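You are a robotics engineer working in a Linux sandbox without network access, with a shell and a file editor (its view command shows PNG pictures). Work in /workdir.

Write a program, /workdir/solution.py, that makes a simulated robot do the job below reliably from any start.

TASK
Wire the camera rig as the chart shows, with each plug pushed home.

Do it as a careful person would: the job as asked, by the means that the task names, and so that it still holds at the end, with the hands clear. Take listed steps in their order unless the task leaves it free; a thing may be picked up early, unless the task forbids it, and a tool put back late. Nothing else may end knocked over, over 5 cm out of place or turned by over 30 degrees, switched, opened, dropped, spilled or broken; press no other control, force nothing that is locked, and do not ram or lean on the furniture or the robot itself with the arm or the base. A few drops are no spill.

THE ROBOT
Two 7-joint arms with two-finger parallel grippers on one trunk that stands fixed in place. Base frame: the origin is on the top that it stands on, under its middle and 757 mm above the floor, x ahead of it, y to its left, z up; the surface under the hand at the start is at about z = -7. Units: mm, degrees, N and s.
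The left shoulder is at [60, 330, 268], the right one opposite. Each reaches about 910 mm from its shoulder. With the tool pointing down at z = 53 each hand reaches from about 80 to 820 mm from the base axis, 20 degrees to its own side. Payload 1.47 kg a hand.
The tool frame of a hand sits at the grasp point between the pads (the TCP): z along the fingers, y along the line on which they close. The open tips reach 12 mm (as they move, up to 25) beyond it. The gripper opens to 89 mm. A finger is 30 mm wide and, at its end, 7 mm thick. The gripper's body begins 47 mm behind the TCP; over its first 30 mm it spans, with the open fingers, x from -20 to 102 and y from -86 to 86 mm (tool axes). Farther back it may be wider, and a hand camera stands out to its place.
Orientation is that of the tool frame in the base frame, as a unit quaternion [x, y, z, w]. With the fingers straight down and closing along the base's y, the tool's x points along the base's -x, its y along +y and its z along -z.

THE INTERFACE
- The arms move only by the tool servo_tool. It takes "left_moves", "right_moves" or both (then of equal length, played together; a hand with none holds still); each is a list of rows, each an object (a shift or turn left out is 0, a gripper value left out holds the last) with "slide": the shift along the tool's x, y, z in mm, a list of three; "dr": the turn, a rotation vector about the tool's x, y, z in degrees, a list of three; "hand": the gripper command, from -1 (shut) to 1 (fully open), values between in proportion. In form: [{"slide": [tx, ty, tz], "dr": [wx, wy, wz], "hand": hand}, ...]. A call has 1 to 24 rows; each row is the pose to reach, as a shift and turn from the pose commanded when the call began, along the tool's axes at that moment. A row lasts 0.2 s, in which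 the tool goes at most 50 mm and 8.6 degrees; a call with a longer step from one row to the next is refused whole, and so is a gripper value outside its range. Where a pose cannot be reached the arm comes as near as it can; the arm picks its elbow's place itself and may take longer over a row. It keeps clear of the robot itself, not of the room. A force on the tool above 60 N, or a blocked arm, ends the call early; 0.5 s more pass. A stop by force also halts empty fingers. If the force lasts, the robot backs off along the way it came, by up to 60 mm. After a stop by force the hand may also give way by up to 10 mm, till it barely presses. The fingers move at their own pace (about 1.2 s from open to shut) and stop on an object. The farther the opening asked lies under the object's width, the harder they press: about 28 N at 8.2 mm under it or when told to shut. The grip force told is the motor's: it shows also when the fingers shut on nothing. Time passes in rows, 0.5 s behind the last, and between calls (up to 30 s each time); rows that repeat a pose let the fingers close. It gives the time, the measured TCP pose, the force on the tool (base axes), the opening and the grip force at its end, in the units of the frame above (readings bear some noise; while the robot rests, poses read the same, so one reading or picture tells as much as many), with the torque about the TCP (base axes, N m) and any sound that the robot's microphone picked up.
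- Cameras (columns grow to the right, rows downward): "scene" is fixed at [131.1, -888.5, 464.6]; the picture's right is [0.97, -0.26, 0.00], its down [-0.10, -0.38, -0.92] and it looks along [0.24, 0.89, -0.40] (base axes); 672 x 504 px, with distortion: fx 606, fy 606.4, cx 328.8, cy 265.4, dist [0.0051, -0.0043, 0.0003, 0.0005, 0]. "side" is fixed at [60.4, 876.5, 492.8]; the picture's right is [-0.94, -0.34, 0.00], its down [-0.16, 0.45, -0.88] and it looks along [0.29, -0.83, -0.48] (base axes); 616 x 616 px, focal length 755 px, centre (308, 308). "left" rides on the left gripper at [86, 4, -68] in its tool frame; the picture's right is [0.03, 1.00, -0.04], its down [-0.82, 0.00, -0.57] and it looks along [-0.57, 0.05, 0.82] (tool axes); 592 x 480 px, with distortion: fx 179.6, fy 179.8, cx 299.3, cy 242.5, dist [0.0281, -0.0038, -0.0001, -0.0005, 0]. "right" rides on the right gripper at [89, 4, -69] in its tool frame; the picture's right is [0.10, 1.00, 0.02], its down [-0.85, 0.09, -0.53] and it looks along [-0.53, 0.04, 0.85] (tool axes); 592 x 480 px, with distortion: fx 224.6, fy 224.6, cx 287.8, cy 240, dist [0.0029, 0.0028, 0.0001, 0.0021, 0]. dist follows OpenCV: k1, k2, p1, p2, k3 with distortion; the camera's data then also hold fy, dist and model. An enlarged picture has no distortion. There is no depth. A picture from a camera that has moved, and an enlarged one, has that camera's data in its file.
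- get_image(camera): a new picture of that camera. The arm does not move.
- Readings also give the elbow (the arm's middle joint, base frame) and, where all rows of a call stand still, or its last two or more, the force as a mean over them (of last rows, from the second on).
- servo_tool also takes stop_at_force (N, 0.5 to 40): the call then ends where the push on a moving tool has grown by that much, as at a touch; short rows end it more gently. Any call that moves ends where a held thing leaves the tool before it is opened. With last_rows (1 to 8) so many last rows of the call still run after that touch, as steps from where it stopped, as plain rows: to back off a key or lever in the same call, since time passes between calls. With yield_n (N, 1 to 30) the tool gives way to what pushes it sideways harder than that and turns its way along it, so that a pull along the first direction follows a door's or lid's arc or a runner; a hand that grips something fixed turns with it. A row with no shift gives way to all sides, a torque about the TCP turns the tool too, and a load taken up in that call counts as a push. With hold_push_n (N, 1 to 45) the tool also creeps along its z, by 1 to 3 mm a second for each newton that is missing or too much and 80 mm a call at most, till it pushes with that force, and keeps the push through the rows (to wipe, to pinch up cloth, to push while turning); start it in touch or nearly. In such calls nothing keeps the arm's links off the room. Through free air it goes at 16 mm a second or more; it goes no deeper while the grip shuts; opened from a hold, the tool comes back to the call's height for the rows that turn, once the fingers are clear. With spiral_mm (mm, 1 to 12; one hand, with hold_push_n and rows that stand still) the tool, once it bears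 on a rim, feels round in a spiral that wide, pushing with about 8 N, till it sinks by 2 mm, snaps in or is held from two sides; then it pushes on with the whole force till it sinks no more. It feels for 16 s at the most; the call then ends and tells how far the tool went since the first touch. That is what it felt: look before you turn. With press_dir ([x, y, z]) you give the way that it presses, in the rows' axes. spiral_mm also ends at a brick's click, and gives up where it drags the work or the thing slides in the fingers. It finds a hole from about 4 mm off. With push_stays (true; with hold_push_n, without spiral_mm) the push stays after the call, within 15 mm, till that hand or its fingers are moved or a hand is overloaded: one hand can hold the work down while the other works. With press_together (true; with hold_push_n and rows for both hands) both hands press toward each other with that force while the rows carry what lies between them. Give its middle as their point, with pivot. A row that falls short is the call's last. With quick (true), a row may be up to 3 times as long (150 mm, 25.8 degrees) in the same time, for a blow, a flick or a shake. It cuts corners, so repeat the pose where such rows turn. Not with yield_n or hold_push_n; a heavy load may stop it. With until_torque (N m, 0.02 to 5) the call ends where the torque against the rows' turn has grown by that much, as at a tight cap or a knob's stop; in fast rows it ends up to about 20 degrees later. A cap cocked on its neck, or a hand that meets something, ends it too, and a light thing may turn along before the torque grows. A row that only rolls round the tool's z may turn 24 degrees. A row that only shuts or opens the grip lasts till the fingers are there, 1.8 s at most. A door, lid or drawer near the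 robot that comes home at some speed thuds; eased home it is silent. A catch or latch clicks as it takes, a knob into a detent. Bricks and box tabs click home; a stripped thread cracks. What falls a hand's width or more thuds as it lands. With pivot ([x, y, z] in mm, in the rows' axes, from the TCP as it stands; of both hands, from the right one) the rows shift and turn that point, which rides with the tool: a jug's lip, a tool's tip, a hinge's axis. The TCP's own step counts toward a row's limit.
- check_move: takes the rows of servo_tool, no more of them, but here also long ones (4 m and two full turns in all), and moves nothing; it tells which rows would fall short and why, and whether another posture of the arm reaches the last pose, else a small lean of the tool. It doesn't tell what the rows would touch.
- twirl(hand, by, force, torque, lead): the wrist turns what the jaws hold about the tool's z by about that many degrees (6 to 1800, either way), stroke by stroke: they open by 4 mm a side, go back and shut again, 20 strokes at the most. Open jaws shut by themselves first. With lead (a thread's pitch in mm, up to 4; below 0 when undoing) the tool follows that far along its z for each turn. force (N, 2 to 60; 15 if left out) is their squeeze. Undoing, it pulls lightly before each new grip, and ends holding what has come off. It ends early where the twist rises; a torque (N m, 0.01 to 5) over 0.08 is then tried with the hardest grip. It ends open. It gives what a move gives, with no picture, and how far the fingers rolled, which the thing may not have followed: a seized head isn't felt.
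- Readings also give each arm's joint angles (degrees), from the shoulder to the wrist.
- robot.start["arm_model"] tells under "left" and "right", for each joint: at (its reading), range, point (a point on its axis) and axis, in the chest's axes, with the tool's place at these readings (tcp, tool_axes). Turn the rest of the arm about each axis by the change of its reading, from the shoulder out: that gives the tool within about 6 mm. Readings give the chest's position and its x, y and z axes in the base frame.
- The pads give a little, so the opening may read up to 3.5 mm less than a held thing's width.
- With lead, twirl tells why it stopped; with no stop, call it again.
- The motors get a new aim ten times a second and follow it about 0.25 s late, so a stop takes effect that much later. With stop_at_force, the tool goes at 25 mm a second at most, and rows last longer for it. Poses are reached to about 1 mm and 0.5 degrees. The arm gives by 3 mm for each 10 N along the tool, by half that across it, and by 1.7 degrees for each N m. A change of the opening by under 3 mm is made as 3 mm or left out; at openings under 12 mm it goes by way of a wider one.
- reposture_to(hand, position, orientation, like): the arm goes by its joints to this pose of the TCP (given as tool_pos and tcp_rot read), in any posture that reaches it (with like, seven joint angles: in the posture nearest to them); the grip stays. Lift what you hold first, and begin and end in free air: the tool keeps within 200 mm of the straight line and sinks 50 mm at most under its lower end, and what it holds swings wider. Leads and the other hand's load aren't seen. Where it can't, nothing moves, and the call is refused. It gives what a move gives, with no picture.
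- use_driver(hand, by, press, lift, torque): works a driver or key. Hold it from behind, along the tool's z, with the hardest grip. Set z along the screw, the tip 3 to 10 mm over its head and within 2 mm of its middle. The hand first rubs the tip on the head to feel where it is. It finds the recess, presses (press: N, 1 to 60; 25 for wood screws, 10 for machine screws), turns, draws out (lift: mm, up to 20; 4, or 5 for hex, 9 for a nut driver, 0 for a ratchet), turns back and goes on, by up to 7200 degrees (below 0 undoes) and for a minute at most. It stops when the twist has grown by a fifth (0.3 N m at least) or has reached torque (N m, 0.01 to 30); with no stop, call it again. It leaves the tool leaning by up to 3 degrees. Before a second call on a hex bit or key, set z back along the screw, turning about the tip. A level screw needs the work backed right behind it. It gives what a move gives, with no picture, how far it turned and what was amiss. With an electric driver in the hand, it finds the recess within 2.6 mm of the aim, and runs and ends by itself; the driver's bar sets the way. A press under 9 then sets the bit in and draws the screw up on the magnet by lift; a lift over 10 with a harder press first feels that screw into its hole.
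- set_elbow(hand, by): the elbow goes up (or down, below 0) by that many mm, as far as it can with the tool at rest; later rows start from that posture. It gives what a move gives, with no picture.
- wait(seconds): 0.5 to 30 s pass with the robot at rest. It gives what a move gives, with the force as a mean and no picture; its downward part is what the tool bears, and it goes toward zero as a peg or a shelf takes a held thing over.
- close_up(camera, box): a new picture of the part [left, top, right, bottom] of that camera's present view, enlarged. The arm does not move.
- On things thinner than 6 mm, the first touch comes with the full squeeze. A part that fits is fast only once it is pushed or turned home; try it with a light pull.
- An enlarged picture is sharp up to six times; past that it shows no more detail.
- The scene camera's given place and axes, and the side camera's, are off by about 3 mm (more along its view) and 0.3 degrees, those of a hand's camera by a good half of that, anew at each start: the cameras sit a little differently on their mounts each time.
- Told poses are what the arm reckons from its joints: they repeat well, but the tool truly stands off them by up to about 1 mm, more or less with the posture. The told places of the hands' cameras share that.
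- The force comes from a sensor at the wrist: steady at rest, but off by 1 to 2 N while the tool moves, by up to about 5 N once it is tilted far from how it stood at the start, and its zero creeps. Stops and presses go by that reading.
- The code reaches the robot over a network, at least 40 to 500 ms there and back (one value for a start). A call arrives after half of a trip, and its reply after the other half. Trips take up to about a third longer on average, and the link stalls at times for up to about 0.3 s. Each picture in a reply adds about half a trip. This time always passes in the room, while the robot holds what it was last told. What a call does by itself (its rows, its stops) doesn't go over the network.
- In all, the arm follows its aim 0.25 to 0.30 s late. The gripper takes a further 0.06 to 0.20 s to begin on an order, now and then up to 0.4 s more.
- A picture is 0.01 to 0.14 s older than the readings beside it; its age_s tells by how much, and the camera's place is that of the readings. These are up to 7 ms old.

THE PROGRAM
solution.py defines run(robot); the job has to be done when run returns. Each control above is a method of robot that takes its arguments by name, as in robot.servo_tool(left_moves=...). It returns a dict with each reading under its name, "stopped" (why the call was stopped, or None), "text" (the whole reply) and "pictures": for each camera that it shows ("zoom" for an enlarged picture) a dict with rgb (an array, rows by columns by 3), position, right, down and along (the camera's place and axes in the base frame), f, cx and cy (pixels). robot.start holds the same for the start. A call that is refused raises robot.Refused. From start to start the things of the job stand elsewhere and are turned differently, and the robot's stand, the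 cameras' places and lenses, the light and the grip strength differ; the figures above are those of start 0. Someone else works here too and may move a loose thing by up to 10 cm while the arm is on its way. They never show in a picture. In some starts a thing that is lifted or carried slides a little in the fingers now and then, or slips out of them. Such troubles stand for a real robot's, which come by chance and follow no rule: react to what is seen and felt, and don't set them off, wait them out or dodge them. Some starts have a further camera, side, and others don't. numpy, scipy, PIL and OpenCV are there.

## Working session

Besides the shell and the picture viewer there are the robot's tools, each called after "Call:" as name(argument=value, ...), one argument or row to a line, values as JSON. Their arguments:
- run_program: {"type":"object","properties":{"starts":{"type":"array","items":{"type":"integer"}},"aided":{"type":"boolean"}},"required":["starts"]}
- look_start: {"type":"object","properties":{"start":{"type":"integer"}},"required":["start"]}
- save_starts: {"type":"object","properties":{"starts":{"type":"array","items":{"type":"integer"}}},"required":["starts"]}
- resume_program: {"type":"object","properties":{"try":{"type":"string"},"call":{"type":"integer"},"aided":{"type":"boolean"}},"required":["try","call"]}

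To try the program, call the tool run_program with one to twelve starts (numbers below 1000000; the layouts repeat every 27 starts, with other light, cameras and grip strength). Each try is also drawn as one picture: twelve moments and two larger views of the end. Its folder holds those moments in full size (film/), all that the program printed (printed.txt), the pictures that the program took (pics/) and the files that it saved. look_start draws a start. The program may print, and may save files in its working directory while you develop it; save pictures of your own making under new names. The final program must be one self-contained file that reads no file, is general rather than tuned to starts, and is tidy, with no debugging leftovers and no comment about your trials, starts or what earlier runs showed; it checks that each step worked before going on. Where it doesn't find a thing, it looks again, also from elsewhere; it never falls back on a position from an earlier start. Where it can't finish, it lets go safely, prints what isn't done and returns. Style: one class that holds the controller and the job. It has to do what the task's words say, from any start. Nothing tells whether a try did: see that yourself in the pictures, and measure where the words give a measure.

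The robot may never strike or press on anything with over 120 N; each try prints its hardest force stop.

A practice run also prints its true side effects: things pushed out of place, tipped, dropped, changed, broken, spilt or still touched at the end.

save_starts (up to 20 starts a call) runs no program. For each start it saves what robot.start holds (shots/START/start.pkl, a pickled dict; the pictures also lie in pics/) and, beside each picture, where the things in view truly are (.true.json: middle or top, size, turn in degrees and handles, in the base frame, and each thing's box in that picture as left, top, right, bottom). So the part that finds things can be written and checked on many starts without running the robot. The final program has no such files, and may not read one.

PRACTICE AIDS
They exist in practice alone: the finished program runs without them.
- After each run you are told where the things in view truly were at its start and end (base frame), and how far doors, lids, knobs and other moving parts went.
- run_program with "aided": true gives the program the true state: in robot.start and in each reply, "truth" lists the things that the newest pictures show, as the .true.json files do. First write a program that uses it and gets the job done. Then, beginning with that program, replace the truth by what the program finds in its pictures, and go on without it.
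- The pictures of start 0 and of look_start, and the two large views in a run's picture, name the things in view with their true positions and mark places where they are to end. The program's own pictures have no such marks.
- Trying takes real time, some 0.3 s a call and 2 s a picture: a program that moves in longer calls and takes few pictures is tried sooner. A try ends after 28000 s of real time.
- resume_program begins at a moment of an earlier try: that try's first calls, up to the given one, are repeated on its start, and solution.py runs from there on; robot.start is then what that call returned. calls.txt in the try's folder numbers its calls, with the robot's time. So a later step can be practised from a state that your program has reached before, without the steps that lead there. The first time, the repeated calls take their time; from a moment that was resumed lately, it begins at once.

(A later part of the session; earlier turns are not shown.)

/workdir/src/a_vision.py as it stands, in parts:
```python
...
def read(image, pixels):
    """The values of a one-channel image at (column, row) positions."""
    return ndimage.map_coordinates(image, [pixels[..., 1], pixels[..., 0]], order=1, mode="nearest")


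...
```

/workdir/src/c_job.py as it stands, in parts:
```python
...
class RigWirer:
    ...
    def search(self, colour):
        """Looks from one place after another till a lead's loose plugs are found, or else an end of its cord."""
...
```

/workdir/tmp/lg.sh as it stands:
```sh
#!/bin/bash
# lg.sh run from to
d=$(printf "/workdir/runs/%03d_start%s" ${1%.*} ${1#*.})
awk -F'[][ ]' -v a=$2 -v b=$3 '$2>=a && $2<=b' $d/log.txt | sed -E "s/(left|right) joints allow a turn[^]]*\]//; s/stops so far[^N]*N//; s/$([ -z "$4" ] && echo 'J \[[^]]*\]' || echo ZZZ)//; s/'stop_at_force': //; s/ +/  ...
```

```bash
cd /workdir && tmp/lg.sh 16.20 234 262 | cut -c1-260; echo; tmp/lg.sh 16.19 117 140 | cut -c1-260; cat tmp/spiral.py
```

```text
[234 430] . r 1 [283.4 -89.2 144.8] F [0.3 -0.3 0.6] w 22.0 0.0 
[235 432] . r 7 [357.0 -62.1 44.5] F [0.5 -0.4 0.7] w 22.0 0.0 
[236 434] . r 9 {4.0} [357.3 -61.3 24.0] F [0.1 -0.9 1.5] w 22.0 0.2 stopped in row 9 FORCE
[237 436] . r 1 [357.2 -62.1 24.3] F [0.8 -0.5 1.2] w 12.3 26.2 
[237 436] < grip True
[237 436] < fetch {hand=right grip=[356.8 -62.1 22.2 -68.3 -4.6 0. ] part=body direct=True roll=0.00 back_out=0 behind=0 drag=False cost=0.48 slide=0.00 middle=[ 8.9 -0. -20. ]}
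[238 445] . r 15 {10.0} [394.9 75.6 47.7] F [0.0 -0.1 0.3] w 12.3 25.5 
[238 445] < carry True
[239 445] fit look_in_hand [-2.9 0.1 0.7 0. 0.8 -0. ] 0.96 true [-1.4 0.2 -1.7 0.7 4.2]
[239 445] < look_in_hand {tip=[ 31.4 0.1 -18.9] pitch=0.82}
[240 448] . r 6 {10.0} [447.6 76.1 48.3] F [0.1 -0.1 0.1] w 12.3 26.1 
[241 451] . r 13 {4.0} [453.3 77.6 46.8] F [-0.5 0.7 0.0] w 12.3 25.9 stopped in row 12 FORCE
[242 468] . r 3 {'hold_push_n': 6.0 'spiral_mm': 4} [456.8 75.0 46.5] F [-8.0 2.0 9.3] w 12.3 25.9 went: [3.4 -2.4 -0.6]
[243 469] . r 1 [457.2 75.8 46.2] F [-9.9 2.0 9.7] w 12.3 25.7 
[244 470] . r 1 [457.4 76.2 45.0] F [-14.0 1.8 8.9] w 12.3 26.3 
[245 471] . r 1 [457.9 76.0 43.0] F [-17.2 1.4 8.4] w 12.3 26.1 
[246 471] . r 1 [458.6 75.9 41.2] F [-19.8 1.3 7.2] w 12.3 26.3 
[247 472] . r 1 [459.4 75.9 39.4] F [-21.8 2.2 5.3] w 12.3 25.9 
[248 473] . r 1 [459.6 75.8 38.4] F [-17.7 2.6 5.9] w 12.3 26.3 
[249 474] . r 1 [459.8 75.9 38.2] F [-15.1 2.5 7.1] w 12.3 26.0 
[250 475] . r 1 [459.9 75.7 38.0] F [-12.7 2.9 6.4] w 12.3 26.1 
[250 475] < push False
[251 478] . r 14 [402.8 69.6 43.8] F [0.4 -0.2 0.6] w 12.3 25.6 
[252 478] fit look_in_hand [-2.4 0.1 2. 0.4 20.2 -0.1] 0.79 true [-3.5 0.5 1.2 3.9 19.7]
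[252 478] < look_in_hand None
[252 478] < insert False
[252 478] < free_place {cost=55.95 pose=[405.5 32.5 21. 1.1 0. 0. ]}
[252 478] > lay_down [right [405.5 32.5 21. 1.1 0. 0. ] [357.2 -62.1 24.3 -68.5 -4.5 0. ]]
[253 484] . r 7 {10.0} [406.1 32.4 32.3] F [0.5 -0.3 0.9] w 12.3 26.0 
[253 484] < carry True
[254 485] . r 4 {10.0} [406.5 33.1 25.2] F [0.3 -1.4 4.8] w 12.3 26.2 
[255 487] . r 1 [406.5 33.3 25.0] F [0.0 -0.2 0.4] w 38.4 0.0 
[256 492] . r 14 {np.float64(6.0)} [405.3 32.6 143.1] F [0.3 -0.1 0.3] w 38.4 0.1 
[257 496] . r 18 [280.5 -592.2 277.5] F [0.5 0.1 0.6] w 38.4 0.0 
[258 500] . l 13 [364.4 151.2 374.9] F [0.3 -0.3 0.1] w 22.8 0.1 
[260 500] < search [{colour=black pose=[415. 29.9 1.3 -35. 0. 0. ] score=1.26}]
[260 500] > plug_in [{colour=black pose=[415. 29.9 1.3 -35. 0. 0. ] score=1.26} {name=DC IN colour=black place=[485. 77.3 28.6] filled=False}]
[261 503] . l 7 [406.9 35.8 145.8] F [0.5 0.0 0.2] w 22.8 0.0 

[117 200] . l 6 [453.6 148.7 42.5] F [0.1 -0.1 -0.3] w 22.1 0.1 
[118 202] . l 9 {4.0} [454.3 150.0 21.1] F [0.3 -0.1 -0.3] w 22.1 0.1 
[119 204] . l 1 [454.4 150.1 21.2] F [0.3 0.0 -0.2] w 12.5 28.1 
[119 204] < grip True
[119 204] < fetch {hand=left grip=[454.1 149.7 21. -23.5 0. 0. ] part=body direct=True roll=0.00 back_out=0 behind=0 drag=False cost=0.55 slide=0.00 middle=[ 8.8 -0. -20. ]}
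[120 205] . l 1 {6.0} [446.6 152.6 25.4] F [0.1 -0.1 -0.9] w 12.5 27.5 
[121 216] . l 14 {10.0} [482.6 325.0 47.0] F [0.0 0.1 -0.4] w 12.5 28.3 
[121 216] < carry True
[122 216] fit look_in_hand [-0.9 0. 1.2 -0.3 -2.6 -0. ] 0.91 true [-0.6 -0.2 0. -0.5 -0.7]
[122 216] < look_in_hand {tip=[ 33.4 -0.1 -20. ] pitch=-2.64}
[123 219] . l 6 {10.0} [531.3 312.7 47.2] F [0.0 -0.2 -0.1] w 12.5 27.9 
[124 222] . l 12 {4.0} [537.4 310.6 47.0] F [-0.5 0.0 -0.7] w 12.5 27.8 stopped in row 11 FORCE
[125 239] . l 3 {'hold_push_n': 6.0 'spiral_mm': 4} [540.3 310.3 45.1] F [-0.9 -2.6 1.2] w 12.5 27.6 went: [3.0 -0.4 -2.0]
[126 240] . l 1 [540.3 310.1 45.0] F [-9.0 -0.7 2.7] w 12.5 28.0 
[127 241] . l 1 [540.4 310.1 44.8] F [-15.2 1.6 5.9] w 12.5 28.0 
[128 242] . l 1 [540.8 310.1 44.4] F [-20.8 2.7 5.1] w 12.5 28.0 
[129 242] . l 1 [541.2 309.9 43.5] F [-22.5 2.9 2.1] w 12.5 28.0 
[130 244] . l 1 [542.0 309.3 43.0] F [-27.9 4.6 3.9] w 12.5 27.5 
[131 244] . l 1 [543.0 309.5 42.5] F [-31.8 6.2 3.1] w 12.5 28.0 
[132 245] . l 1 [543.4 309.0 42.2] F [-33.5 5.5 2.9] w 12.5 27.2 
[133 246] . l 1 [545.0 309.1 42.1] F [-34.2 6.0 1.6] w 12.5 27.9 
[134 247] . l 1 [546.1 308.7 42.0] F [-34.4 6.2 1.5] w 12.5 27.4 
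[135 248] . l 1 [548.1 308.1 41.7] F [-34.7 5.9 0.2] w 12.5 28.2 
[136 249] . l 1 [549.8 307.3 41.8] F [-34.8 6.4 0.2] w 12.5 28.0 
[137 250] . l 1 [552.6 306.7 41.5] F [-33.5 5.6 0.8] w 12.5 27.7 
[138 251] . l 1 [552.4 306.8 41.3] F [-18.5 1.7 -2.7] w 12.5 27.9 
[139 252] . l 1 [552.6 306.7 41.4] F [-12.6 0.9 0.0] w 12.5 28.2 
[140 253] . l 1 [552.6 306.7 41.4] F [-4.9 -1.9 -2.8] w 12.5 28.4 
[140 253] < push False
import re,glob,sys,numpy as np
R={}
for run in sys.argv[1:]:
    prev=None
    for l in open(run+'/log.txt'):
        if '> wire' in l: col=l.split('[')[-1][:3]
        if '> plug_in' in l: sock=np.array([float(a) for a in re.search(r'place=\[(.*?)\]',l)[1].split()])
        if '   . ' in l:
            t=int(l.split()[1][:-1]); F=np.array([float(a) for a in re.search(r'F \[(.*?)\]',l)[1].split(',')])
            if 'hold_push' in l:
                g=re.search(r'touch: \[(.*?)\]',l); w=[float(a) for a in g[1].split(',')] if g else [0,0,0]
                R.setdefault(col,[]).append(f"{np.hypot(*prev[1][:2]):.0f}N,{t-prev[0]}s,{np.hypot(w[0],w[1]):.0f}"+('S' if 'snap' in l else '')+('' if 'sank' in l else '?'))
            prev=(t,F)
for c in R: print(c,*R[c])
```

```bash
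cd /workdir && grep -h hold_push runs/016_start25/log.txt | head -3; cat > tmp/sp2.py <<'E'
import re,sys,numpy as np
for run in sys.argv[1:]:
    prev=None; cur=None; n=0; tot=0
    for l in open(run+'/log.txt'):
        if '> wire' in l: col=l.split('[')[-1][:3]
        if 'fit look_in_hand' in l: fit=l.split('look_in_hand')[1].strip(); tot+=1
        if '   . ' in l:
            t=int(l.split()[1][:-1]); F=re.search(r'F \[(.*?)\]',l)[1]
            if 'hold_push' in l:
                g=re.search(r'touch: \[(.*?)\]',l)
                cur=f"{run[5:]} {l.split()[0]} {col} before F {prev[1]} dt {t-prev[0]} went {g[1] if g else None} F {F} {'SNAP' if 'snap' in l else ''} | {' '.join(fit.split())}"
            prev=(t,F)
        if '< push' in l and cur: print(l.split()[-1], cur); cur=None
E
python tmp/sp2.py runs/012* runs/016* | cut -c1-230
```

```text
[52 74]    . l 3 {'hold_push_n': 6.0, 'spiral_mm': 4} [456.6, 191.8, 53.2] F [-0.6, 0.2, 0.2] w 12.8 27.9 J [26, 9, -7, 138, 3, 33, -169] the left tool went since the first touch: [7.5, -0.6, 0.8] heard: snap stopped in row 3 (left hand): it sank and bears again, or is held from two sides; the commanded pose is now th
[72 106]    . l 3 {'hold_push_n': 6.0, 'spiral_mm': 4} [439.2, 14.5, 52.6] F [-0.7, -0.8, 0.6] w 12.8 27.6 J [34, 20, 6, 122, -3, 38, -144] the left tool went since the first touch: [7.2, -0.7, 0.6] heard: snap stopped in row 3 (left hand): it sank and bears again, or is held from two sides; the commanded pose is now th
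[92 149]    . r 3 {'hold_push_n': 6.0, 'spiral_mm': 4} [433.7, -29.0, 53.8] F [-0.1, 0.8, 0.1] w 18.4 28.1 J [30, 18, 9, 126, -4, 37, -133] the right tool went since the first touch: [4.9, -0.5, 0.1] heard: snap stopped in row 3 (right hand): it sank and bears again, or is held from two sides; the commanded pose is now t
True 012_start11 [55 gre before F 0.0, 0.1, -2.9 dt 6 went 2.6, -0.5, 0.4 F -1.8, -0.4, -0.8  | [ 0.1 0.2 0.9 -0.3 -3.2 -0.2] 0.76 true [-0.5 0.1 0.8 0.3 -0. ]
True 012_start11 [105 whi before F -1.2, 0.2, -0.4 dt 10 went 5.1, -0.6, 0.4 F -1.7, 0.3, -0.5 SNAP | [ 0.1 0.4 0.9 -0.3 -0.3 -0.1] 0.72 true [ 0.4 -0.1 0.4 0.1 3.1]
True 012_start11 [149 whi before F -0.1, -0.1, -0.8 dt 7 went 5.7, 0.0, 0.4 F -1.8, -0.3, -0.8 SNAP | [-0.5 -0.3 0.9 0.2 -3.7 -0.1] 0.72 true [-0.2 -0.3 1.2 0. -0.1]
True 012_start11 [169 bla before F 0.1, -0.3, -0.5 dt 17 went 3.6, -0.4, 2.6 F -2.7, 0.3, -0.8  | [-0.7 -0.3 1. 0.1 -1.5 -0. ] 0.94 true [-1. -0.3 1.2 0.1 -0.1]
True 012_start11 [194 bla before F -0.6, -0.4, -0.5 dt 7 went 5.3, -0.6, 0.5 F -1.0, 0.1, -0.1 SNAP | [ 0. -0.4 0.7 -0. -0.5 -0. ] 0.78 true [-0. -0.1 1.5 0.1 0.1]
False 012_start11 [214 red before F -0.3, 0.0, -0.4 dt 17 went 0.9, -0.3, 0.4 F -5.4, 0.7, 0.3  | [-1.3 -0.1 -0.5 0.4 -8. 0.1] 0.44 true [-1. 0.3 0.9 0.1 0.1]
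False 012_start11 [228 red before F -0.3, 0.1, -0.1 dt 17 went 0.7, 1.8, -0.3 F -4.5, 0.1, -0.2  | [-2.2 -0.5 -0.1 -0. 1.8 -0.3] 0.48 true [-3.7 0.5 5.5 1.9 14.3]
True 012_start11 [336 blu before F 1.8, -2.1, -1.4 dt 10 went 3.4, -1.0, 1.9 F -0.7, 0.3, -0.3  | [-0.5 -0.1 0.7 -0.1 -2. -0.2] 0.81 true [-1.7 0.6 1.5 -0.3 1.4]
True 012_start11 [359 blu before F 1.0, -0.6, 0.4 dt 12 went 2.4, -0.5, 1.1 F -0.1, -0.5, -0.5  | [-0.5 -0.4 0.9 0.2 -3.3 -0.4] 0.90 true [-0.9 0.7 1.2 -0.1 -0.2]
True 012_start15 [52 red before F -0.8, -0.3, -0.2 dt 11 went 21.6, 0.9, -0.9 F -14.5, -1.3, 9.5 SNAP | [ 0.5 -0.8 -0.3 -1.2 -2. 0. ] 0.77 true [ 0.5 -0.4 -0.8 -0.1 -0.1]
True 012_start15 [108 bla before F -1.4, -0.1, 0.0 dt 7 went 6.8, 0.1, 1.9 F -1.5, -0.5, 0.4 SNAP | [-0.3 -0.3 0.6 0.1 -2. 0. ] 0.93 true [-0.2 -1. -0.6 -0.5 0. ]
True 012_start15 [129 bla before F -1.2, 0.3, 0.0 dt 8 went 6.9, 0.0, 0.6 F -1.8, -0.1, -0.3 SNAP | [-0.3 -0.3 0.4 0.5 -2.8 0. ] 0.77 true [-1. -0.7 -0.9 -0.7 -1. ]
True 012_start15 [155 blu before F -2.1, 0.0, -0.4 dt 13 went 2.7, 1.7, 1.0 F -1.7, -0.5, -0.1  | [-0.2 -0.6 0.3 0. -4.1 0.7] 0.81 true [-0.9 -1.2 -1.2 -0.8 -0.2]
True 012_start15 [197 blu before F -1.6, -0.2, -0.3 dt 9 went 2.5, 1.3, 1.6 F -1.3, -0.5, 0.8  | [ 0.2 -0.8 0.5 0.5 -3.8 0.4] 0.92 true [ 1. -1.4 -0.8 -0.6 -0. ]
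True 012_start15 [222 yel before F -0.4, 0.1, -0.3 dt 11 went 4.9, -0.3, 0.8 F -1.6, -0.4, -0.2  | [-0.3 -0.5 0.3 0.5 -0.8 -0.1] 0.72 true None
True 012_start15 [246 yel before F -0.5, 0.2, -0.2 dt 3 went 5.7, 0.5, 0.1 F -1.2, 0.2, 0.2  | [-0.2 -0.4 0.1 0.5 -1.1 -0.1] 0.87 true None
True 012_start15 [270 gre before F -0.7, 1.1, -2.9 dt 6 went 3.2, 1.0, 0.0 F -2.9, -0.5, -1.1  | [-0.8 -0.2 0.3 0.1 -5.4 -0. ] 0.73 true [-1.5 -1.2 0.3 0.4 -2.7]
True 012_start15 [313 gre before F -1.5, 0.3, -1.8 dt 7 went 5.3, 0.9, 0.1 F -3.6, -0.8, -0.3  | [-0.4 -0.4 0.5 0.3 -5.5 0.2] 0.95 true [-1.9 -1.2 -0.3 -0.4 -2.4]
True 012_start15 [370 whi before F -0.8, 0.2, -0.4 dt 17 went 6.6, -0.3, 0.7 F -2.7, -1.2, -1.5 SNAP | [-0.8 -0.4 0.7 0.3 -3.7 0.1] 0.86 true [-1.3 -0.3 -0.5 -0.2 0.3]
True 012_start15 [391 whi before F -1.9, 0.0, -0.3 dt 17 went 2.9, 0.7, 0.7 F -11.1, 2.5, 3.3  | [-1.2 -0.5 0.5 0.3 -1.2 0.3] 0.83 true [-1.2 -1.2 -0.8 -0.4 3. ]
True 012_start16 [53 bla before F 1.2, -0.1, -2.6 dt 7 went 1.1, -0.3, 0.4 F -0.7, 0.4, -0.6  | [-0.4 0.2 0.8 0.1 -1.2 0. ] 0.95 true [-1.4 0.1 0.6 0.3 -0.2]
True 012_start16 [84 bla before F 0.2, -0.4, -0.3 dt 18 went 2.0, 2.2, 0.2 F -4.2, -7.1, -0.9  | [ 0.6 0.1 0.7 0.1 -1.6 -0. ] 0.81 true [ 0.1 -0.3 -0.1 0. -0.1]
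True 012_start16 [111 gre before F 1.3, 0.0, -0.9 dt 8 went 3.1, 0.5, 0.9 F -1.6, -1.1, -0.8  | [ 0.3 0.4 0.6 -0.3 -2.6 -0.1] 0.81 true [-0.9 -0.2 0.1 -0.4 -0.2]
True 012_start16 [165 whi before F 0.1, 0.2, -2.8 dt 9 went 2.2, 0.9, 1.0 F -2.4, -1.3, -0.6  | [ 0.5 0.3 0.7 -0.3 -2.3 -0.3] 0.74 true [-1. -0.3 -0.5 0.3 1. ]
True 012_start16 [209 whi before F 2.2, 0.7, -1.5 dt 10 went 2.9, -0.5, 1.3 F -1.8, -0.7, 0.3  | [ 0. -0. 0.8 -0.2 -1.1 -0.3] 0.81 true [-0.9 -0.6 -0.8 -0.4 2.5]
True 012_start16 [269 red before F 0.6, -0.3, -1.1 dt 10 went 7.5, 1.3, 0.5 F -2.1, 0.4, -0.2  | [-1.2 0.5 0.4 0.1 -1.1 0.3] 0.78 true [-1.4 1.3 -0.2 0.2 0. ]
True 012_start16 [304 blu before F 3.0, -1.2, -4.1 dt 14 went 2.2, 1.2, 0.9 F -0.5, -0.9, -0.5  | [-0.1 0.1 0.7 0.1 -3.1 0.3] 0.92 true [-1.2 0.5 0.4 -0.3 0.1]
True 012_start16 [467 yel before F -1.3, 0.5, 0.0 dt 15 went 5.3, 0.7, 0.8 F -1.6, -0.5, -0.1  | [ 0.5 0.7 0.1 -0.5 0.9 0. ] 0.77 true None
True 012_start16 [1004 blu before F -0.9, -0.2, -0.1 dt 11 went 3.0, -0.6, 1.8 F -1.2, -0.1, 0.0  | [-1. 0.2 0.4 -0.9 -2.8 -0.2] 0.92 true [-0.4 -0.3 -1.5 -1.1 1.9]
True 012_start17 [52 bla before F -0.8, -0.1, -0.1 dt 8 went 4.1, -0.1, 1.9 F -1.1, 0.8, 0.0  | [ 0.1 0.1 0.9 0.1 -1.6 -0.1] 0.94 true [ 0.3 -0.9 -0.6 -0.3 0.1]
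True 012_start17 [79 bla before F -0.3, -0.2, 0.0 dt 6 went 6.5, -2.0, 1.0 F -1.0, 0.1, 0.1  | [-5.7 0.1 0.5 0. -1.9 0.1] 0.85 true [-5.4 -0.1 -0.2 -0.4 -0.7]
True 012_start17 [140 gre before F 1.4, -0.2, 0.2 dt 15 went 5.7, 0.2, -0.2 F -2.8, -2.4, -2.5 SNAP | [-1.7 0.1 0.3 0. -3.6 -0.2] 0.91 true [-0.7 -0.4 -0.8 -0.2 -0.3]
True 012_start17 [161 blu before F -1.1, 0.1, -0.6 dt 13 went 3.6, -0.8, 0.0 F -1.6, 1.2, 0.1  | [-1.4 0.2 0.7 0.2 -3.3 0.1] 0.87 true [-0.9 -0.4 -0.5 -0. -0.1]
True 012_start17 [186 blu before F 2.4, -0.8, -1.9 dt 8 went 4.5, 0.1, 0.4 F -1.6, 0.7, 0.3 SNAP | [ 0.2 0. 0.8 0.6 -3.2 0.3] 0.88 true [ 0.5 -0.2 -1. 0.2 0.2]
True 012_start17 [208 whi before F 0.2, 0.1, -0.3 dt 18 went 5.0, 1.3, 1.4 F -7.6, -8.0, 5.3  | [-0.8 0.3 0.6 -0.1 -3.2 0.2] 0.83 true [-0.4 0. -1. -0. 0. ]
True 012_start17 [232 whi before F -0.7, -0.2, -0.1 dt 9 went 5.0, -1.3, 0.3 F -0.2, 0.1, 0.1 SNAP | [-0.6 -0. 0.6 0.3 -3.2 -0.1] 0.79 true [-0.2 -0.3 -1.1 0.9 -0.1]
True 012_start17 [353 yel before F 3.1, 0.8, -1.6 dt 6 went 4.5, -0.3, 0.2 F -0.3, 0.3, 0.2 SNAP | [-0.7 0.4 0.6 -0.1 -0.6 -0.1] 0.94 true None
True 012_start18 [53 gre before F 0.6, 0.5, -3.2 dt 3 went 4.2, 0.8, -0.1 F -1.9, -0.5, -0.6 SNAP | [-1.6 0.1 0.3 0.1 -3.7 -0.1] 0.93 true [-0.4 -1.2 -1. 0.3 -0.2]
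True 012_start18 [73 gre before F -0.8, 0.0, -2.2 dt 3 went 6.6, 0.5, -1.2 F -1.3, -0.1, -0.6  | [-1.5 -0.1 0.4 0.2 -3.6 -0.1] 0.95 true [ 0.4 -0.9 0.3 0.2 -0.1]
True 012_start18 [118 bla before F -0.5, 0.0, 0.1 dt 3 went 5.6, 1.3, 1.4 F 0.1, 0.1, -0.3  | [-0.7 -0.2 0.9 0.1 -1. 0.1] 0.88 true [-2.4 0.6 -0.3 -0.1 -0.2]
True 012_start18 [142 yel before F 1.1, 0.4, -2.0 dt 4 went 5.4, 0.6, 0.3 F -1.2, 0.1, -0.7 SNAP | [-1. -0. 0.3 0.1 -1.3 0. ] 0.90 true None
True 012_start18 [162 yel before F 1.2, 0.6, -3.4 dt 4 went 5.1, 0.7, 0.0 F -1.7, 0.1, -0.3 SNAP | [-0.3 0.3 0.2 -0.3 -0.2 0.1] 0.90 true None
True 012_start18 [183 whi before F -0.5, 0.3, -0.7 dt 4 went 5.3, 1.3, 0.2 F -0.6, 0.4, -0.3 SNAP | [-0.9 0.2 0.5 -0. -4. -0.3] 0.86 true [ 0.3 -0.8 -0.7 0.2 -0.6]
True 012_start18 [220 whi before F 1.2, -0.1, -6.6 dt 4 went 5.8, 0.6, -0.8 F -2.4, 0.1, -0.4 SNAP | [-0.6 -0.1 0.7 -0.1 -4.9 -0.1] 0.83 true [-0.1 -1.3 0.5 -0.7 -2.1]
True 012_start18 [301 blu before F -0.5, 0.4, -0.6 dt 9 went 2.8, 0.2, 1.2 F -1.0, -0.3, -0.1  | [-4. 0.1 -0.1 -0.1 6.6 -0.5] 0.95 true [-3.1 -0.4 -3.2 -0.3 12.7]
True 012_start18 [367 blu before F -1.6, 0.3, -0.4 dt 7 went 7.1, 1.2, 0.3 F -1.9, 0.5, 0.4 SNAP | [-0.8 -0.1 0.6 0.8 -3.1 0.2] 0.92 true [-2.8 0.1 -0.9 0.3 0. ]
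True 012_start9 [56 bla before F -0.8, -1.0, 0.6 dt 16 went 4.0, -0.5, 1.7 F -1.8, -1.2, -0.4  | [ 0.7 -0.2 0.6 1.1 -3.1 -0. ] 0.48 true [0.6 0. 0.4 0.2 0.7]
True 012_start9 [84 bla before F -0.4, -0.2, -1.2 dt 12 went 3.3, 1.7, 0.9 F -0.8, 0.2, -0.3  | [-1. 0.6 0.7 -0.1 -2.4 0. ] 0.96 true [-0.1 0.9 -0.2 0.3 -0.1]
True 012_start9 [135 gre before F 0.9, 0.3, 0.2 dt 5 went 2.4, -0.2, 0.1 F -1.4, -0.4, 0.1  | [-0.8 0.7 0.5 0.2 -3.6 -0.2] 0.95 true [ 0. 0.5 0.2 0. -0.1]
True 012_start9 [164 yel before F 1.4, -0.1, -0.1 dt 13 went 5.6, -0.6, 1.5 F -1.2, -0.3, 0.8  | [ 0.3 0.1 1. 0.1 -0.1 0.1] 0.92 true None
True 012_start9 [192 yel before F 0.5, 0.0, 0.1 dt 3 went 5.4, -0.4, 1.1 F 0.4, 1.3, 0.0  | [ 0.2 -0. 0.8 -0.2 -0.4 -0. ] 0.98 true None
False 012_start9 [241 whi before F -1.3, -0.3, 0.7 dt 18 went 2.4, 1.0, 0.5 F -7.4, -4.0, 4.0  | [1.2 0.6 0.1 0.1 7.7 0.2] 0.68 true [ 3.5 0.9 -2. -0.1 12.1]
True 012_start9 [299 whi before F 1.4, 1.1, -1.1 dt 18 went 2.0, -0.5, -1.8 F -2.6, 2.6, -4.2  | [ 0.4 -0.5 1. 0. -2.2 0.1] 0.77 true [-0.2 -0.5 0. 0.2 0.1]
True 012_start9 [325 whi before F -0.8, -0.9, -0.1 dt 13 went 2.7, 1.4, 1.9 F -1.4, -1.6, 0.3  | [-0.9 0.3 0.5 -0. -3.7 0.1] 0.79 true [-0.5 0.1 0.2 0.3 0. ]
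True 012_start9 [452 blu before F -0.6, -0.7, 0.3 dt 10 went 3.8, 1.4, 0.8 F -1.0, -1.3, 0.1  | [-0.6 0.3 0.6 -0.1 -5. -0.1] 0.84 true [-0.3 -0.4 -0.2 -0.1 -1.2]
True 012_start9 [479 blu before F -0.2, -1.6, -0.3 dt 17 went 2.8, 0.3, 1.1 F -5.5, -2.6, -0.2  | [ 0. 0.4 0.9 0.3 -3.2 0. ] 0.91 true [-0.4 -0.5 1.1 0.1 -0.2]
True 016_start16 [53 bla before F -0.8, 0.0, -0.4 dt 11 went 2.7, 1.6, 2.4 F -1.5, -0.4, -0.7  | [-0.9 0. 1.5 0.2 -1.2 -0. ] 0.93 true [-2.2 -0.2 0.4 0.4 -0. ]
True 016_start16 [82 bla before F 0.2, -0.4, -0.9 dt 13 went 2.3, 0.5, 1.4 F -1.3, 0.5, -0.1  | [-0.4 -0.3 1. 0.2 -1.5 0. ] 0.84 true [-1.7 0.4 0. 0. 0. ]
True 016_start16 [110 gre before F -1.2, -0.2, -0.6 dt 8 went 4.1, -0.1, 0.8 F -1.5, 0.1, -0.1  | [-0.4 -0.1 1. -0.3 -3.1 -0.2] 0.88 true [-1.3 -0.7 0.5 -0.2 -0. ]
True 016_start16 [161 whi before F -0.9, -0.2, -0.6 dt 12 went 2.7, 1.0, 2.2 F -1.7, -0.2, -0.2  | [-0.2 0.2 1.4 -0.2 -3.8 -0.3] 0.77 true [-0.5 0.4 0.7 0.4 -0.8]
True 016_start16 [201 whi before F 0.2, -0.5, -0.6 dt 10 went 2.1, -0.7, -0.1 F -0.8, -1.0, 0.1  | [-0.3 -0.2 1.4 -0.3 -3.8 0. ] 0.84 true [-0.3 -0.3 0.4 -0.6 -0.1]
True 016_start16 [295 blu before F -0.7, -0.4, -1.1 dt 17 went 2.9, -0.1, 0.0 F -7.2, -1.8, -0.6  | [-0.5 0. 1.1 0.1 -3.7 0.2] 0.92 true [-1.1 0.4 -0.3 0.2 -0.1]
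True 016_start16 [430 yel before F -1.1, -0.1, -0.4 dt 14 went 5.1, 1.0, 1.5 F -2.1, -0.3, 0.3  | [-0.6 -0.2 1.3 -0. -0.6 -0.1] 0.89 true None
True 016_start16 [456 yel before F 0.0, 0.0, -0.2 dt 11 went 4.4, -0.2, 0.3 F -1.5, -0.2, 0.1  | [ 0.5 -0.2 0.4 -0.3 0.7 0. ] 0.90 true None
False 016_start19 [125 bla before F -0.5, 0.0, -0.7 dt 17 went 3.0, -0.4, -2.0 F -0.9, -2.6, 1.2  | [-0.9 0. 1.2 -0.3 -2.6 -0. ] 0.91 true [-0.6 -0.2 0. -0.5 -0.7]
True 016_start19 [163 bla before F -1.1, -0.1, -0.5 dt 17 went 3.0, -1.1, -1.2 F -3.0, -5.0, -1.1  | [-1.2 0.2 1. -0.4 -2.1 -0.1] 0.91 true [-0.8 0.5 -0.2 -0.3 -0.1]
True 016_start19 [188 bla before F -0.8, -0.4, -0.3 dt 14 went 2.5, -1.5, 1.8 F -1.4, 0.2, -0.6  | [-1.2 0.5 0.8 -0.3 -4. -0.1] 0.93 true [-0.5 0.3 -0.6 0.9 -1.8]
True 016_start19 [215 gre before F 0.8, -0.9, -1.2 dt 7 went 3.7, -0.3, 0.7 F -1.7, 0.1, -1.0  | [-0.7 0.2 0.7 -0.1 -3.6 -0.7] 0.53 true [-0.8 0.1 -0.3 -0.2 0. ]
True 016_start19 [240 gre before F -0.6, -0.2, 0.3 dt 10 went 5.1, -1.1, 1.4 F -1.4, -1.1, -0.2  | [-1.3 -0.2 1. -0.2 -3.3 0.2] 0.96 true [-1.6 0.1 -0.5 -0.4 0. ]
True 016_start19 [265 blu before F -0.4, 0.2, -1.2 dt 17 went 3.1, -0.8, 1.9 F -4.0, -6.2, -5.6  | [-0.8 0.2 1.5 -0.1 -0.4 0. ] 0.87 true [-1.1 0.1 1.3 0.6 3. ]
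True 016_start19 [291 blu before F 0.6, 0.6, -0.9 dt 12 went 2.7, 0.5, 1.8 F -1.4, 0.6, -0.8  | [-0.6 0.4 1.1 -0.2 -3.8 -0.2] 0.89 true [-0.6 0.3 -0.1 0.2 -0.1]
True 016_start19 [335 whi before F 1.2, -0.3, -0.7 dt 18 went 1.7, -0.1, 1.3 F -9.3, -0.4, 5.8  | [-0.2 -0.2 1.5 -0. 1.5 0.3] 0.81 true [-0.6 -0.2 1.4 -0.2 4.5]
True 016_start19 [362 whi before F -6.1, -1.5, -0.2 dt 9 went 3.0, -2.5, -0.4 F -3.1, 0.3, 0.1  | [ 1.1 0.3 1.6 -0.3 -2.8 -0.5] 0.73 true [ 0.2 0.7 1.2 -0.2 -0.2]
True 016_start19 [391 yel before F -0.2, -1.5, 0.6 dt 10 went 7.5, -2.9, 2.2 F -0.7, -0.7, 0.4  | [-1.1 -0.1 0.6 -0.1 -0.3 0. ] 0.84 true None
True 016_start19 [418 yel before F 0.7, -1.7, -0.8 dt 8 went 3.7, -1.6, -1.4 F -0.3, -1.6, -0.5  | [-0.8 -0.2 0.6 -0.1 -0.7 0. ] 0.93 true None
True 016_start20 [55 whi before F -1.2, -0.2, 0.1 dt 18 went 1.0, 0.8, 0.1 F -9.8, -0.7, 2.2  | [-0.6 -0. 1.4 0.1 -3.3 0.3] 0.77 true [-0.8 0. 0.8 -0.3 0. ]
True 016_start20 [78 whi before F -0.6, 0.4, -0.4 dt 13 went 3.9, 1.5, 0.2 F -1.4, 0.3, -0.1  | [-0.9 0.3 1.2 0.4 -3.6 0.1] 0.83 true [-1. 0.3 1.3 -0.3 -0.1]
True 016_start20 [104 blu before F -0.2, -0.1, -0.8 dt 5 went 1.2, -0.6, 1.2 F -1.3, 0.5, 0.0  | [-0.6 0.3 1.3 0.5 -3.5 0.3] 0.94 true [-1. 0. 1.2 0.3 0.2]
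True 016_start20 [131 blu before F -0.7, 0.1, 0.6 dt 8 went 2.7, 0.2, 1.3 F -1.7, -0.2, -0.3  | [-1.1 0.5 1.3 0.3 -3.5 0.1] 0.94 true [-1.1 -0.5 1.1 0.1 0.2]
True 016_start20 [216 bla before F -0.6, 0.1, -0.7 dt 8 went 2.6, 0.0, 1.0 F -0.8, 0.2, -0.8  | [-0.1 0.3 1.4 0.4 -1.5 0. ] 0.91 true [-0.5 -0.6 1.7 -0. 0.1]
False 016_start20 [242 bla before F -0.5, 0.7, 0.0 dt 17 went 3.4, -2.4, -0.6 F -8.0, 2.0, 9.3  | [-2.9 0.1 0.7 0. 0.8 -0. ] 0.96 true [-1.4 0.2 -1.7 0.7 4.2]
True 016_start20 [274 bla before F -0.1, -0.2, -0.7 dt 9 went 3.1, 0.5, 2.0 F -0.7, -0.8, -0.7  | [-0.6 0.2 1.2 0.2 -2.2 -0. ] 0.93 true [-0.9 -0.2 0.5 -0. -0.1]
True 016_start20 [349 yel before F -0.1, 0.1, 0.2 dt 10 went 6.1, -0.2, 1.8 F -1.0, -0.3, 0.1  | [-0.3 0.1 1.3 0. -0.5 0. ] 1.00 true None
True 016_start20 [374 yel before F 1.2, 0.9, -0.7 dt 11 went 4.7, 0.7, 0.6 F -1.7, -0.7, -0.2  | [-0.8 0.3 1.2 -0.1 -0.7 0. ] 0.96 true None
True 016_start21 [82 gre before F -0.7, 0.1, 0.4 dt 10 went 5.6, -0.5, 1.7 F -3.8, -0.8, -1.2  | [-1.8 0.2 1.3 -0.1 -3.5 0. ] 0.96 true [-2.3 -0.5 0. -0.1 -0.2]
True 016_start21 [103 whi before F -0.7, 0.3, -0.1 dt 17 went 2.2, -1.5, 0.3 F -6.5, -2.0, 4.7  | [-1.4 0.1 1.1 0. -2.1 -0.4] 0.89 true [-2. -0.4 -0.9 -0.4 1.1]
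True 016_start21 [142 whi before F -0.5, -1.4, -1.2 dt 7 went 2.0, -1.4, 0.3 F -0.8, -0.9, -0.6  | [-0.9 0. 1.2 -0.3 -1.9 -0.6] 0.81 true [-0.7 0.2 0.4 0.4 0.8]
True 016_start21 [222 bla before F -0.2, -0.6, -1.1 dt 6 went 4.1, -0.9, 0.4 F -1.1, -0.2, -1.2 SNAP | [-0.6 0.1 1.2 0. -0.9 -0.1] 0.82 true [-1.2 -0.3 0.5 -0.1 -0.2]
True 016_start21 [241 bla before F -1.1, -1.0, -1.4 dt 6 went 6.5, -0.9, 1.3 F -1.4, -0.7, -1.2 SNAP | [-0.8 -0.2 1.4 -0.6 0.1 -0.1] 0.79 true [-2. 0.4 0.7 0.2 0.5]
True 016_start21 [260 blu before F -0.2, -0.5, -3.7 dt 10 went 5.6, -0.6, 0.1 F -1.9, 0.0, -2.0 SNAP | [-0.6 0.1 1.1 -0.3 -2.9 -0.3] 0.84 true [-0.9 -0.3 -0.5 -0.3 0.1]
True 016_start21 [279 blu before F 0.7, -0.6, -2.2 dt 4 went 4.6, -0.7, 0.0 F -0.3, -0.7, -1.4 SNAP | [-0.7 0.3 1.2 0. -3. -0.4] 0.91 true [-1.5 -0.4 -0.1 0.8 -0.1]
True 016_start21 [299 yel before F 0.1, -0.4, 0.7 dt 3 went 6.6, -1.5, 1.0 F -0.7, -0.5, 0.6  | [-1.4 -0.1 1.2 -0.4 -0.2 0.1] 0.84 true None
True 016_start21 [322 yel before F -0.2, -0.7, 0.9 dt 3 went 7.1, -1.4, 1.5 F -0.7, -0.3, 0.5  | [-1.2 -0.2 0.6 -0.5 1.8 0. ] 0.86 true None
True 016_start22 [53 whi before F -1.4, 0.6, -0.3 dt 13 went 0.8, 2.1, 1.0 F -2.7, -0.6, 0.1  | [-1.2 -0.1 1.7 0.2 -1. -0.1] 0.81 true [-1.3 0.4 0.9 0. 2.2]
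True 016_start22 [80 whi before F -0.6, 0.0, -0.2 dt 18 went 2.8, 0.3, 0.6 F -11.2, 1.7, 1.5  | [-5.5 -0.2 1. 0.1 -1.6 -0.4] 0.87 true [-4.4 0.9 -1.4 0.7 1.8]
True 016_start22 [106 gre before F -0.5, -0.3, -0.2 dt 9 went 5.4, -0.3, 1.4 F -0.7, -0.2, 0.0  | [-1. -0.2 1.2 0. -3.6 0.1] 0.96 true [-0.5 -0.3 -0.5 0. 0.3]
True 016_start22 [156 bla before F -1.9, -0.5, -0.4 dt 17 went 3.6, -0.4, 1.3 F -8.8, 0.6, 0.2  | [-1.4 0.1 1.6 0.1 -1.7 -0.1] 0.94 true [-1.1 0.5 -0.6 -0.3 -0.1]
True 016_start22 [177 bla before F -1.6, -0.4, -0.3 dt 17 went 2.4, 0.1, 0.4 F -4.6, -2.2, 0.0  | [-1.1 -0. 1.4 -0.1 -1.8 -0.1] 0.94 true [-0.7 0.7 -0.2 -0.2 0.1]
True 016_start22 [203 red before F -0.9, -0.3, 0.1 dt 6 went 7.9, 0.9, 0.1 F -2.8, -0.5, 0.1  | [ 0.7 -0.2 2.2 -0.2 -1.4 -0. ] 0.88 true [ 0.8 -0.2 0.4 0.2 -0.3]
True 016_start22 [231 red before F -0.9, -0.6, -0.1 dt 18 went 9.1, 1.5, 0.1 F -7.7, -1.3, -0.2  | [ 0.6 0.2 0.5 -0.1 1.6 -0. ] 0.77 true [-0.5 0.3 0.1 0.2 0. ]
True 016_start22 [272 blu before F -1.5, -1.1, -1.0 dt 11 went 2.6, 1.2, 1.5 F -2.6, -0.3, -0.3  | [-0.3 -0.4 1.8 0.1 -1.8 0.1] 0.91 true [-0.5 -0.4 0.2 0.7 2. ]
True 016_start22 [339 blu before F -1.7, 0.5, -0.9 dt 17 went 1.2, 2.3, 0.8 F -4.5, -2.9, -9.8  | [-1.3 0. 0.5 0.1 -0.5 -0.5] 0.94 true [-1.3 0.5 -1.5 0.4 2.9]
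True 016_start22 [369 yel before F -0.6, -0.8, -0.3 dt 5 went 7.6, 0.1, 1.5 F -1.1, -0.7, -0.3  | [ 0.2 -0.6 1. 0. -1.4 0. ] 0.96 true None
True 016_start22 [394 yel before F -0.5, -0.3, -0.1 dt 7 went 7.0, 0.4, 1.4 F -1.8, -0.4, -0.1  | [ 0.4 -0.2 0.3 -0.4 -0.3 0. ] 0.90 true None
True 016_start23 [99 red before F -0.2, 0.5, 0.4 dt 4 went 10.0, 0.1, 1.7 F -0.5, 0.1, -0.3  | [-0.3 -0.1 2. 0.1 -1.6 -0.1] 0.89 true [-1.2 -1.1 -0.3 -0.2 0.2]
True 016_start23 [161 bla before F -0.8, 0.1, 0.0 dt 13 went 4.5, 0.6, 1.6 F -2.0, 0.4, 0.2  | [-0. -0.1 1.5 0.1 -1.9 -0.1] 0.93 true [-1.1 -0.8 -0.1 -0.2 -0.8]
True 016_start23 [185 bla before F -0.3, -0.2, -0.4 dt 8 went 5.1, -0.8, 0.3 F -1.4, 0.5, -0.3 SNAP | [-1. -0.2 1.2 0. -3.5 -0.1] 0.80 true [-3.1 0.6 0.2 -0.9 -1.9]
True 016_start23 [206 whi before F -0.3, 0.6, -0.7 dt 15 went 2.8, 0.4, 1.6 F -1.1, -0.4, -1.2  | [-1.2 -0.1 1.2 -0. -3.5 0.2] 0.86 true [-0.5 -0.3 -0.9 -0.7 0.7]
True 016_start23 [232 whi before F -0.2, -0.7, 0.0 dt 18 went 3.6, 0.7, 0.5 F 3.2, -5.6, -7.1  | [-1.3 -0.3 1.5 0.3 -3.9 -0.2] 0.84 true [-1.5 0.9 -1.3 0. -0.3]
True 016_start23 [257 blu before F -0.4, 0.2, 0.5 dt 9 went 2.5, 0.6, 0.9 F -0.8, -0.1, 0.2  | [-0.8 -0.1 1.1 0. -1.1 0. ] 0.91 true [-1.8 -0.3 -1.2 -0.1 2.8]
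True 016_start23 [283 blu before F -1.3, -0.5, 0.1 dt 8 went 2.2, 0.2, 1.2 F -1.2, 0.1, 0.5  | [-0.9 -0.1 1.2 0.3 -3.4 -0.1] 0.92 true [-1.7 -0.4 -0.2 0.7 -0.1]
True 016_start23 [309 yel before F -0.1, 0.5, -0.5 dt 2 went 7.1, 0.3, 0.9 F -1.4, 0.6, -0.5  | [-0.4 -0.2 0.8 0.2 -0.8 -0. ] 0.87 true None
True 016_start23 [349 yel before F -0.4, 0.7, -1.0 dt 9 went 4.6, -0.6, 0.9 F -1.2, 0.6, -0.5  | [-0.8 -0. 1. 0.4 -3.5 0. ] 0.89 true None
True 016_start24 [128 bla before F -0.7, -0.1, 0.1 dt 18 went 3.8, -0.7, 3.2 F -6.6, 5.1, 2.3  | [-1.6 -0.2 0.7 0.3 0.4 0.1] 0.98 true [ 0.3 1.2 -1.3 0.9 4.2]
True 016_start24 [153 bla before F -1.3, -0.1, -0.1 dt 10 went 3.1, -0.7, 2.9 F -1.4, -0.4, -0.3  | [-0.2 -0. 1.3 0.2 -2.4 0. ] 0.87 true [1. 0.2 0.6 0.2 0.2]
True 016_start24 [181 gre before F 0.0, -0.3, -0.4 dt 18 went 4.5, -2.0, 0.3 F -12.6, -4.6, 9.0  | [-0.4 0.1 0.9 -0.2 -3.4 0. ] 0.92 true [-0.2 0. 0.5 -0.3 -0.1]
True 016_start24 [313 blu before F 0.7, -0.5, -0.4 dt 17 went 2.7, -0.6, 2.2 F -1.5, 0.2, -0.5  | [-0.2 0. 1.4 0.4 -0.9 0.3] 0.88 true [-0. 0.8 0.5 0.2 3. ]
True 016_start24 [337 blu before F 0.5, -2.1, -1.0 dt 18 went 1.6, -0.4, -0.7 F -8.4, -3.8, 11.5  | [ 0.8 -0. 0.3 -0. -6.7 0.1] 0.79 true [ 0.7 0.6 1. -0.1 -2.1]
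True 016_start24 [396 whi before F -0.2, 0.6, -0.7 dt 8 went 1.3, -1.1, 0.9 F -0.4, -0.2, 0.1  | [-0.3 0.3 1.2 -0.3 -2.3 -0.1] 0.82 true [0.6 0.1 0.6 0.1 0.8]
True 016_start24 [436 whi before F -0.3, 0.7, -0.5 dt 17 went 1.8, -2.9, 0.3 F -5.4, 5.6, -1.5  | [-0.7 0.1 0.8 -0.4 -2.9 -0. ] 0.72 true [-0.2 -0.1 -0.1 -0.3 0. ]
True 016_start24 [475 yel before F -1.2, 0.4, -0.3 dt 8 went 5.3, -1.4, 2.0 F -1.7, -0.3, -0.5  | [ 0.1 0.3 1.5 -0.1 -1.2 -0.1] 0.96 true None
True 016_start24 [521 yel before F -0.3, 1.2, -0.3 dt 6 went 4.9, -1.8, 1.1 F -0.5, 1.7, 0.2  | [-0.5 0.1 0.7 -0.2 -0.6 -0. ] 0.93 true None
True 016_start25 [52 bla before F 0.0, -0.1, -0.3 dt 3 went 7.5, -0.6, 0.8 F -0.6, 0.2, 0.2 SNAP | [-1. -0.1 1.4 0. -2. -0.1] 0.71 true [ 0.1 -0.2 -0.5 -0.2 0.1]
True 016_start25 [72 bla before F -0.2, -0.4, -0.1 dt 2 went 7.2, -0.7, 0.6 F -0.7, -0.8, 0.6 SNAP | [-0.1 -0.4 1.4 -0. -1.8 -0.1] 0.95 true [ 0.6 -0.4 -0.1 -0. 0. ]
True 016_start25 [92 gre before F 0.2, 1.1, -0.4 dt 3 went 4.9, -0.5, 0.1 F -0.1, 0.8, 0.1 SNAP | [-0.2 0.5 1.3 0.1 -3.9 0.1] 0.71 true [-0.1 0.8 0. -0. 0.1]
True 016_start25 [154 yel before F -0.1, 0.1, 0.7 dt 4 went 12.9, -1.3, 0.5 F -0.9, 0.0, -0.1 SNAP | [-0.1 0.1 1. -0.2 -1.4 -0. ] 0.97 true None
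False 016_start25 [210 whi before F 0.6, -0.3, -0.7 dt 17 went 2.6, -1.7, -0.1 F -7.1, 6.7, 8.0  | [-1. -0. 1.3 0.1 -3.9 0. ] 0.74 true [-0. -0. -0.5 0.5 0.2]
False 016_start25 [257 whi before F 0.0, -0.1, -0.8 dt 17 went 2.1, -0.9, -0.9 F -8.7, -2.8, 7.2  | [-1.3 -0. 1.2 0.1 -3.5 0.2] 0.74 true [-0.4 0.4 -0.4 0.5 0.2]
True 016_start25 [292 whi before F -0.6, -0.3, -0.1 dt 3 went 4.1, -0.8, 0.0 F -0.5, -0.8, -0.9 SNAP | [-1. -0.1 1.7 0. -4.3 0.2] 0.84 true [ 0. 0.3 0.1 -0.5 -0.1]
True 016_start25 [311 whi before F -0.9, 0.2, -0.5 dt 17 went 2.4, 0.7, -0.4 F -2.8, -0.9, -2.0  | [-1.4 0.1 1.3 0.2 -3.6 0.2] 0.71 true [ 0.1 0.6 0.3 -0. 0.2]
True 016_start25 [527 blu before F -1.1, 0.1, -1.0 dt 3 went 4.4, -0.1, 0.1 F -1.0, 0.2, -0.1 SNAP | [-0.8 -0.2 1.4 -0.1 -5.7 0.3] 0.74 true [ 0.1 -0.5 -0.6 -0.3 0. ]
True 016_start26 [53 gre before F -0.6, -0.1, 0.2 dt 18 went 4.4, -0.7, 0.5 F -7.5, 0.6, 0.9  | [-1.1 0.5 1.1 -0.1 -3.8 -0.3] 0.96 true [-0.8 -0.2 -0.1 -0. 0.2]
True 016_start26 [74 gre before F -0.5, 0.0, -0.2 dt 7 went 5.5, 0.3, 1.7 F -1.8, 0.0, -0.5  | [-1.4 0.5 0.8 -0.3 -1.5 -0. ] 0.91 true [ 0.2 0.3 -0.9 -0.4 3.2]
True 016_start26 [101 whi before F 0.5, 0.1, -0.3 dt 13 went 3.5, -0.1, 1.8 F -1.2, 0.4, -0.3  | [-1.6 0.2 1.1 -0.3 -3.7 0.1] 0.89 true [-0.6 -0.2 -0.9 0.3 0.7]
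True 016_start26 [155 whi before F 2.4, 1.2, -2.6 dt 17 went 3.2, 1.0, 1.9 F -0.9, -0.6, -1.4  | [-0.7 0.2 0.2 -0. -6.2 -0.4] 0.72 true [-0.8 0.6 0.3 0.4 -1. ]
True 016_start26 [247 bla before F -0.2, -1.0, -0.9 dt 8 went 2.5, 1.5, 0.8 F -1.0, -0.3, -0.5  | [-0.8 -0. 1.2 0.6 -2.3 -0.1] 0.80 true [-1.6 0.4 0.1 0.2 0.1]
True 016_start26 [275 bla before F -0.7, -1.0, -0.9 dt 8 went 2.4, 0.5, 1.2 F -0.9, -1.1, 0.2  | [ 2.2 -0.5 1.5 -0.3 3.1 -0. ] 0.97 true [ 3.2 0.1 -1.6 -0.9 6.2]
True 016_start26 [303 blu before F 0.4, -0.2, -3.5 dt 10 went 2.6, 1.1, 0.7 F -2.3, -1.4, -1.9  | [-0.7 -0.6 1.6 0.1 -3.6 0.2] 0.93 true [-0.7 -0.2 0.3 0.3 -0.2]
True 016_start26 [347 blu before F 0.5, 0.7, -2.6 dt 9 went 1.9, 1.8, 0.3 F -0.2, 0.1, -0.5  | [-0.8 -0.4 1.6 0.1 -1.6 -0. ] 0.95 true [-1.2 0.1 0.5 0.6 2.5]
True 016_start26 [373 yel before F -0.4, -0.5, -0.3 dt 11 went 5.6, 0.4, 1.0 F -0.2, -1.1, -1.0  | [-0.8 -0. 0.9 -0.2 -1.5 -0. ] 0.85 true None
True 016_start26 [398 yel before F 0.2, -0.5, -0.2 dt 10 went 5.8, -0.1, 1.8 F -0.9, -0.4, -0.9  | [-0.3 0.1 0.9 -0.5 -1.6 0. ] 1.00 true None
```

```bash
cd /workdir && cat > tmp/sp3.py <<'E'
import re,sys,numpy as np
np.set_printoptions(precision=2,suppress=True,linewidth=200)
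R={}
num=lambda s:np.array([float(a) for a in s.replace(',',' ').split()])
for run in sys.argv[1:]:
    L=open(run+'/log.txt').read().split('\n')
    yaw=np.radians(float(re.search(r'yaw=(\S+)',[l for l in L if 'END' in l][0])[1])); lat=np.array([-np.sin(yaw),np.cos(yaw),0])
    P=None
    for l in L:
        if '> wire' in l: col=l.split('[')[-1][:3]
        if '> plug_in' in l: sock=num(re.search(r'place=\[(.*?)\]',l)[1])
        if '< look_in_hand {' in l:
            tip=num(re.search(r'tip=\[(.*?)\]',l)[1]); pitch=float(re.search(r'pitch=(\S+)\}',l)[1]); P=[] if -7<pitch<3 else None; sp=0
        if '   . ' in l and P is not None:
            P.append(num(re.search(r'\[([^\[]*?)\] F',l)[1])); sp|='hold_push' in l
        if '< push True' in l and P:
            e=lambda p:[(p-sock)@lat+tip[1],p[2]+tip[2]-sock[2]]
            R.setdefault(col,[]).append(e(P[0])+e(P[1])+e(P[-1])+[sp,tip[2],P[-1][2]-sock[2]]); R.setdefault(run,[]).append(R[col][-1]); P=None
        if '< push False' in l: P=None
for c in sorted(R):
    a=np.array(R[c]); print(c.ljust(18),len(a),np.median(a,0),a.std(0), a[:,6].mean().round(2))
E
python tmp/sp3.py runs/016*
```

```text
bla                17 [  0.05  -0.1   -0.03  -0.3   -0.05   0.     1.   -19.3   19.2 ] [0.44 0.44 0.26 0.33 0.41 0.98 0.   0.76 0.51] 1.0
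blu                16 [ -0.03  -0.1    0.11  -0.5    0.08  -0.5    1.   -20.15  19.55] [0.44 0.43 0.33 0.28 0.26 0.97 0.   1.29 1.2 ] 1.0
gre                18 [ -0.     0.15   0.18  -0.55   0.07  -0.95   0.5  -20.6   19.8 ] [0.36 0.39 0.39 0.39 0.39 0.71 0.5  1.09 1.38] 0.5
red                18 [  0.11  -0.3    0.2   -0.3    0.28  -0.6    0.   -19.65  19.1 ] [0.56 0.54 0.43 0.39 0.25 0.47 0.37 0.83 0.76] 0.17
runs/016_start16   11 [ -0.01  -0.3    0.13  -0.6    0.1   -1.     1.   -19.6   18.9 ] [0.5  0.43 0.26 0.33 0.36 0.47 0.45 0.75 0.63] 0.73
runs/016_start19   12 [ -0.36  -0.1    0.09  -0.2    0.    -0.45   1.   -20.05  19.65] [0.92 0.83 0.2  0.31 0.23 0.62 0.37 0.38 0.85] 0.83
runs/016_start20   12 [  0.12   0.05   0.31  -0.4    0.35  -0.7    1.   -19.95  18.9 ] [0.44 0.47 0.34 0.4  0.39 0.5  0.47 0.57 0.55] 0.67
runs/016_start21   12 [  0.17  -0.3   -0.02  -0.35  -0.17  -0.45   1.   -19.3   19.15] [0.55 0.37 0.36 0.37 0.45 0.84 0.43 1.31 1.16] 0.75
runs/016_start22   12 [ -0.02  -0.1   -0.07  -0.3   -0.11  -0.2    1.   -19.05  19.15] [0.48 0.29 0.42 0.46 0.4  0.69 0.28 1.48 1.44] 0.92
runs/016_start23   12 [  0.05  -0.05  -0.13  -0.3    0.08  -0.45   1.   -20.1   19.7 ] [0.42 0.55 0.48 0.43 0.4  0.56 0.43 0.89 0.7 ] 0.75
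runs/016_start24   12 [  0.05   0.05   0.08  -0.55  -0.04  -0.45   1.   -19.8   19.25] [0.24 0.43 0.28 0.39 0.25 1.62 0.43 1.48 0.5 ] 0.75
runs/016_start25   11 [  0.09   0.1    0.07  -0.1    0.46   0.2    1.   -19.7   20.  ] [0.44 0.51 0.23 0.23 0.28 0.41 0.48 0.63 0.58] 0.64
runs/016_start26   11 [  0.08   0.    -0.03  -0.3    0.21  -0.6    1.   -20.    19.6 ] [0.33 0.36 0.32 0.5  0.18 0.72 0.39 1.41 1.38] 0.82
whi                18 [  0.02  -0.05   0.04  -0.2    0.08  -0.5    1.   -19.75  19.4 ] [0.81 0.7  0.34 0.54 0.53 0.76 0.   0.91 0.75] 1.0
yel                18 [ -0.08   0.1   -0.07  -0.1   -0.02   0.1    1.   -19.15  19.2 ] [0.5  0.42 0.31 0.25 0.41 0.69 0.23 0.53 0.76] 0.94
```

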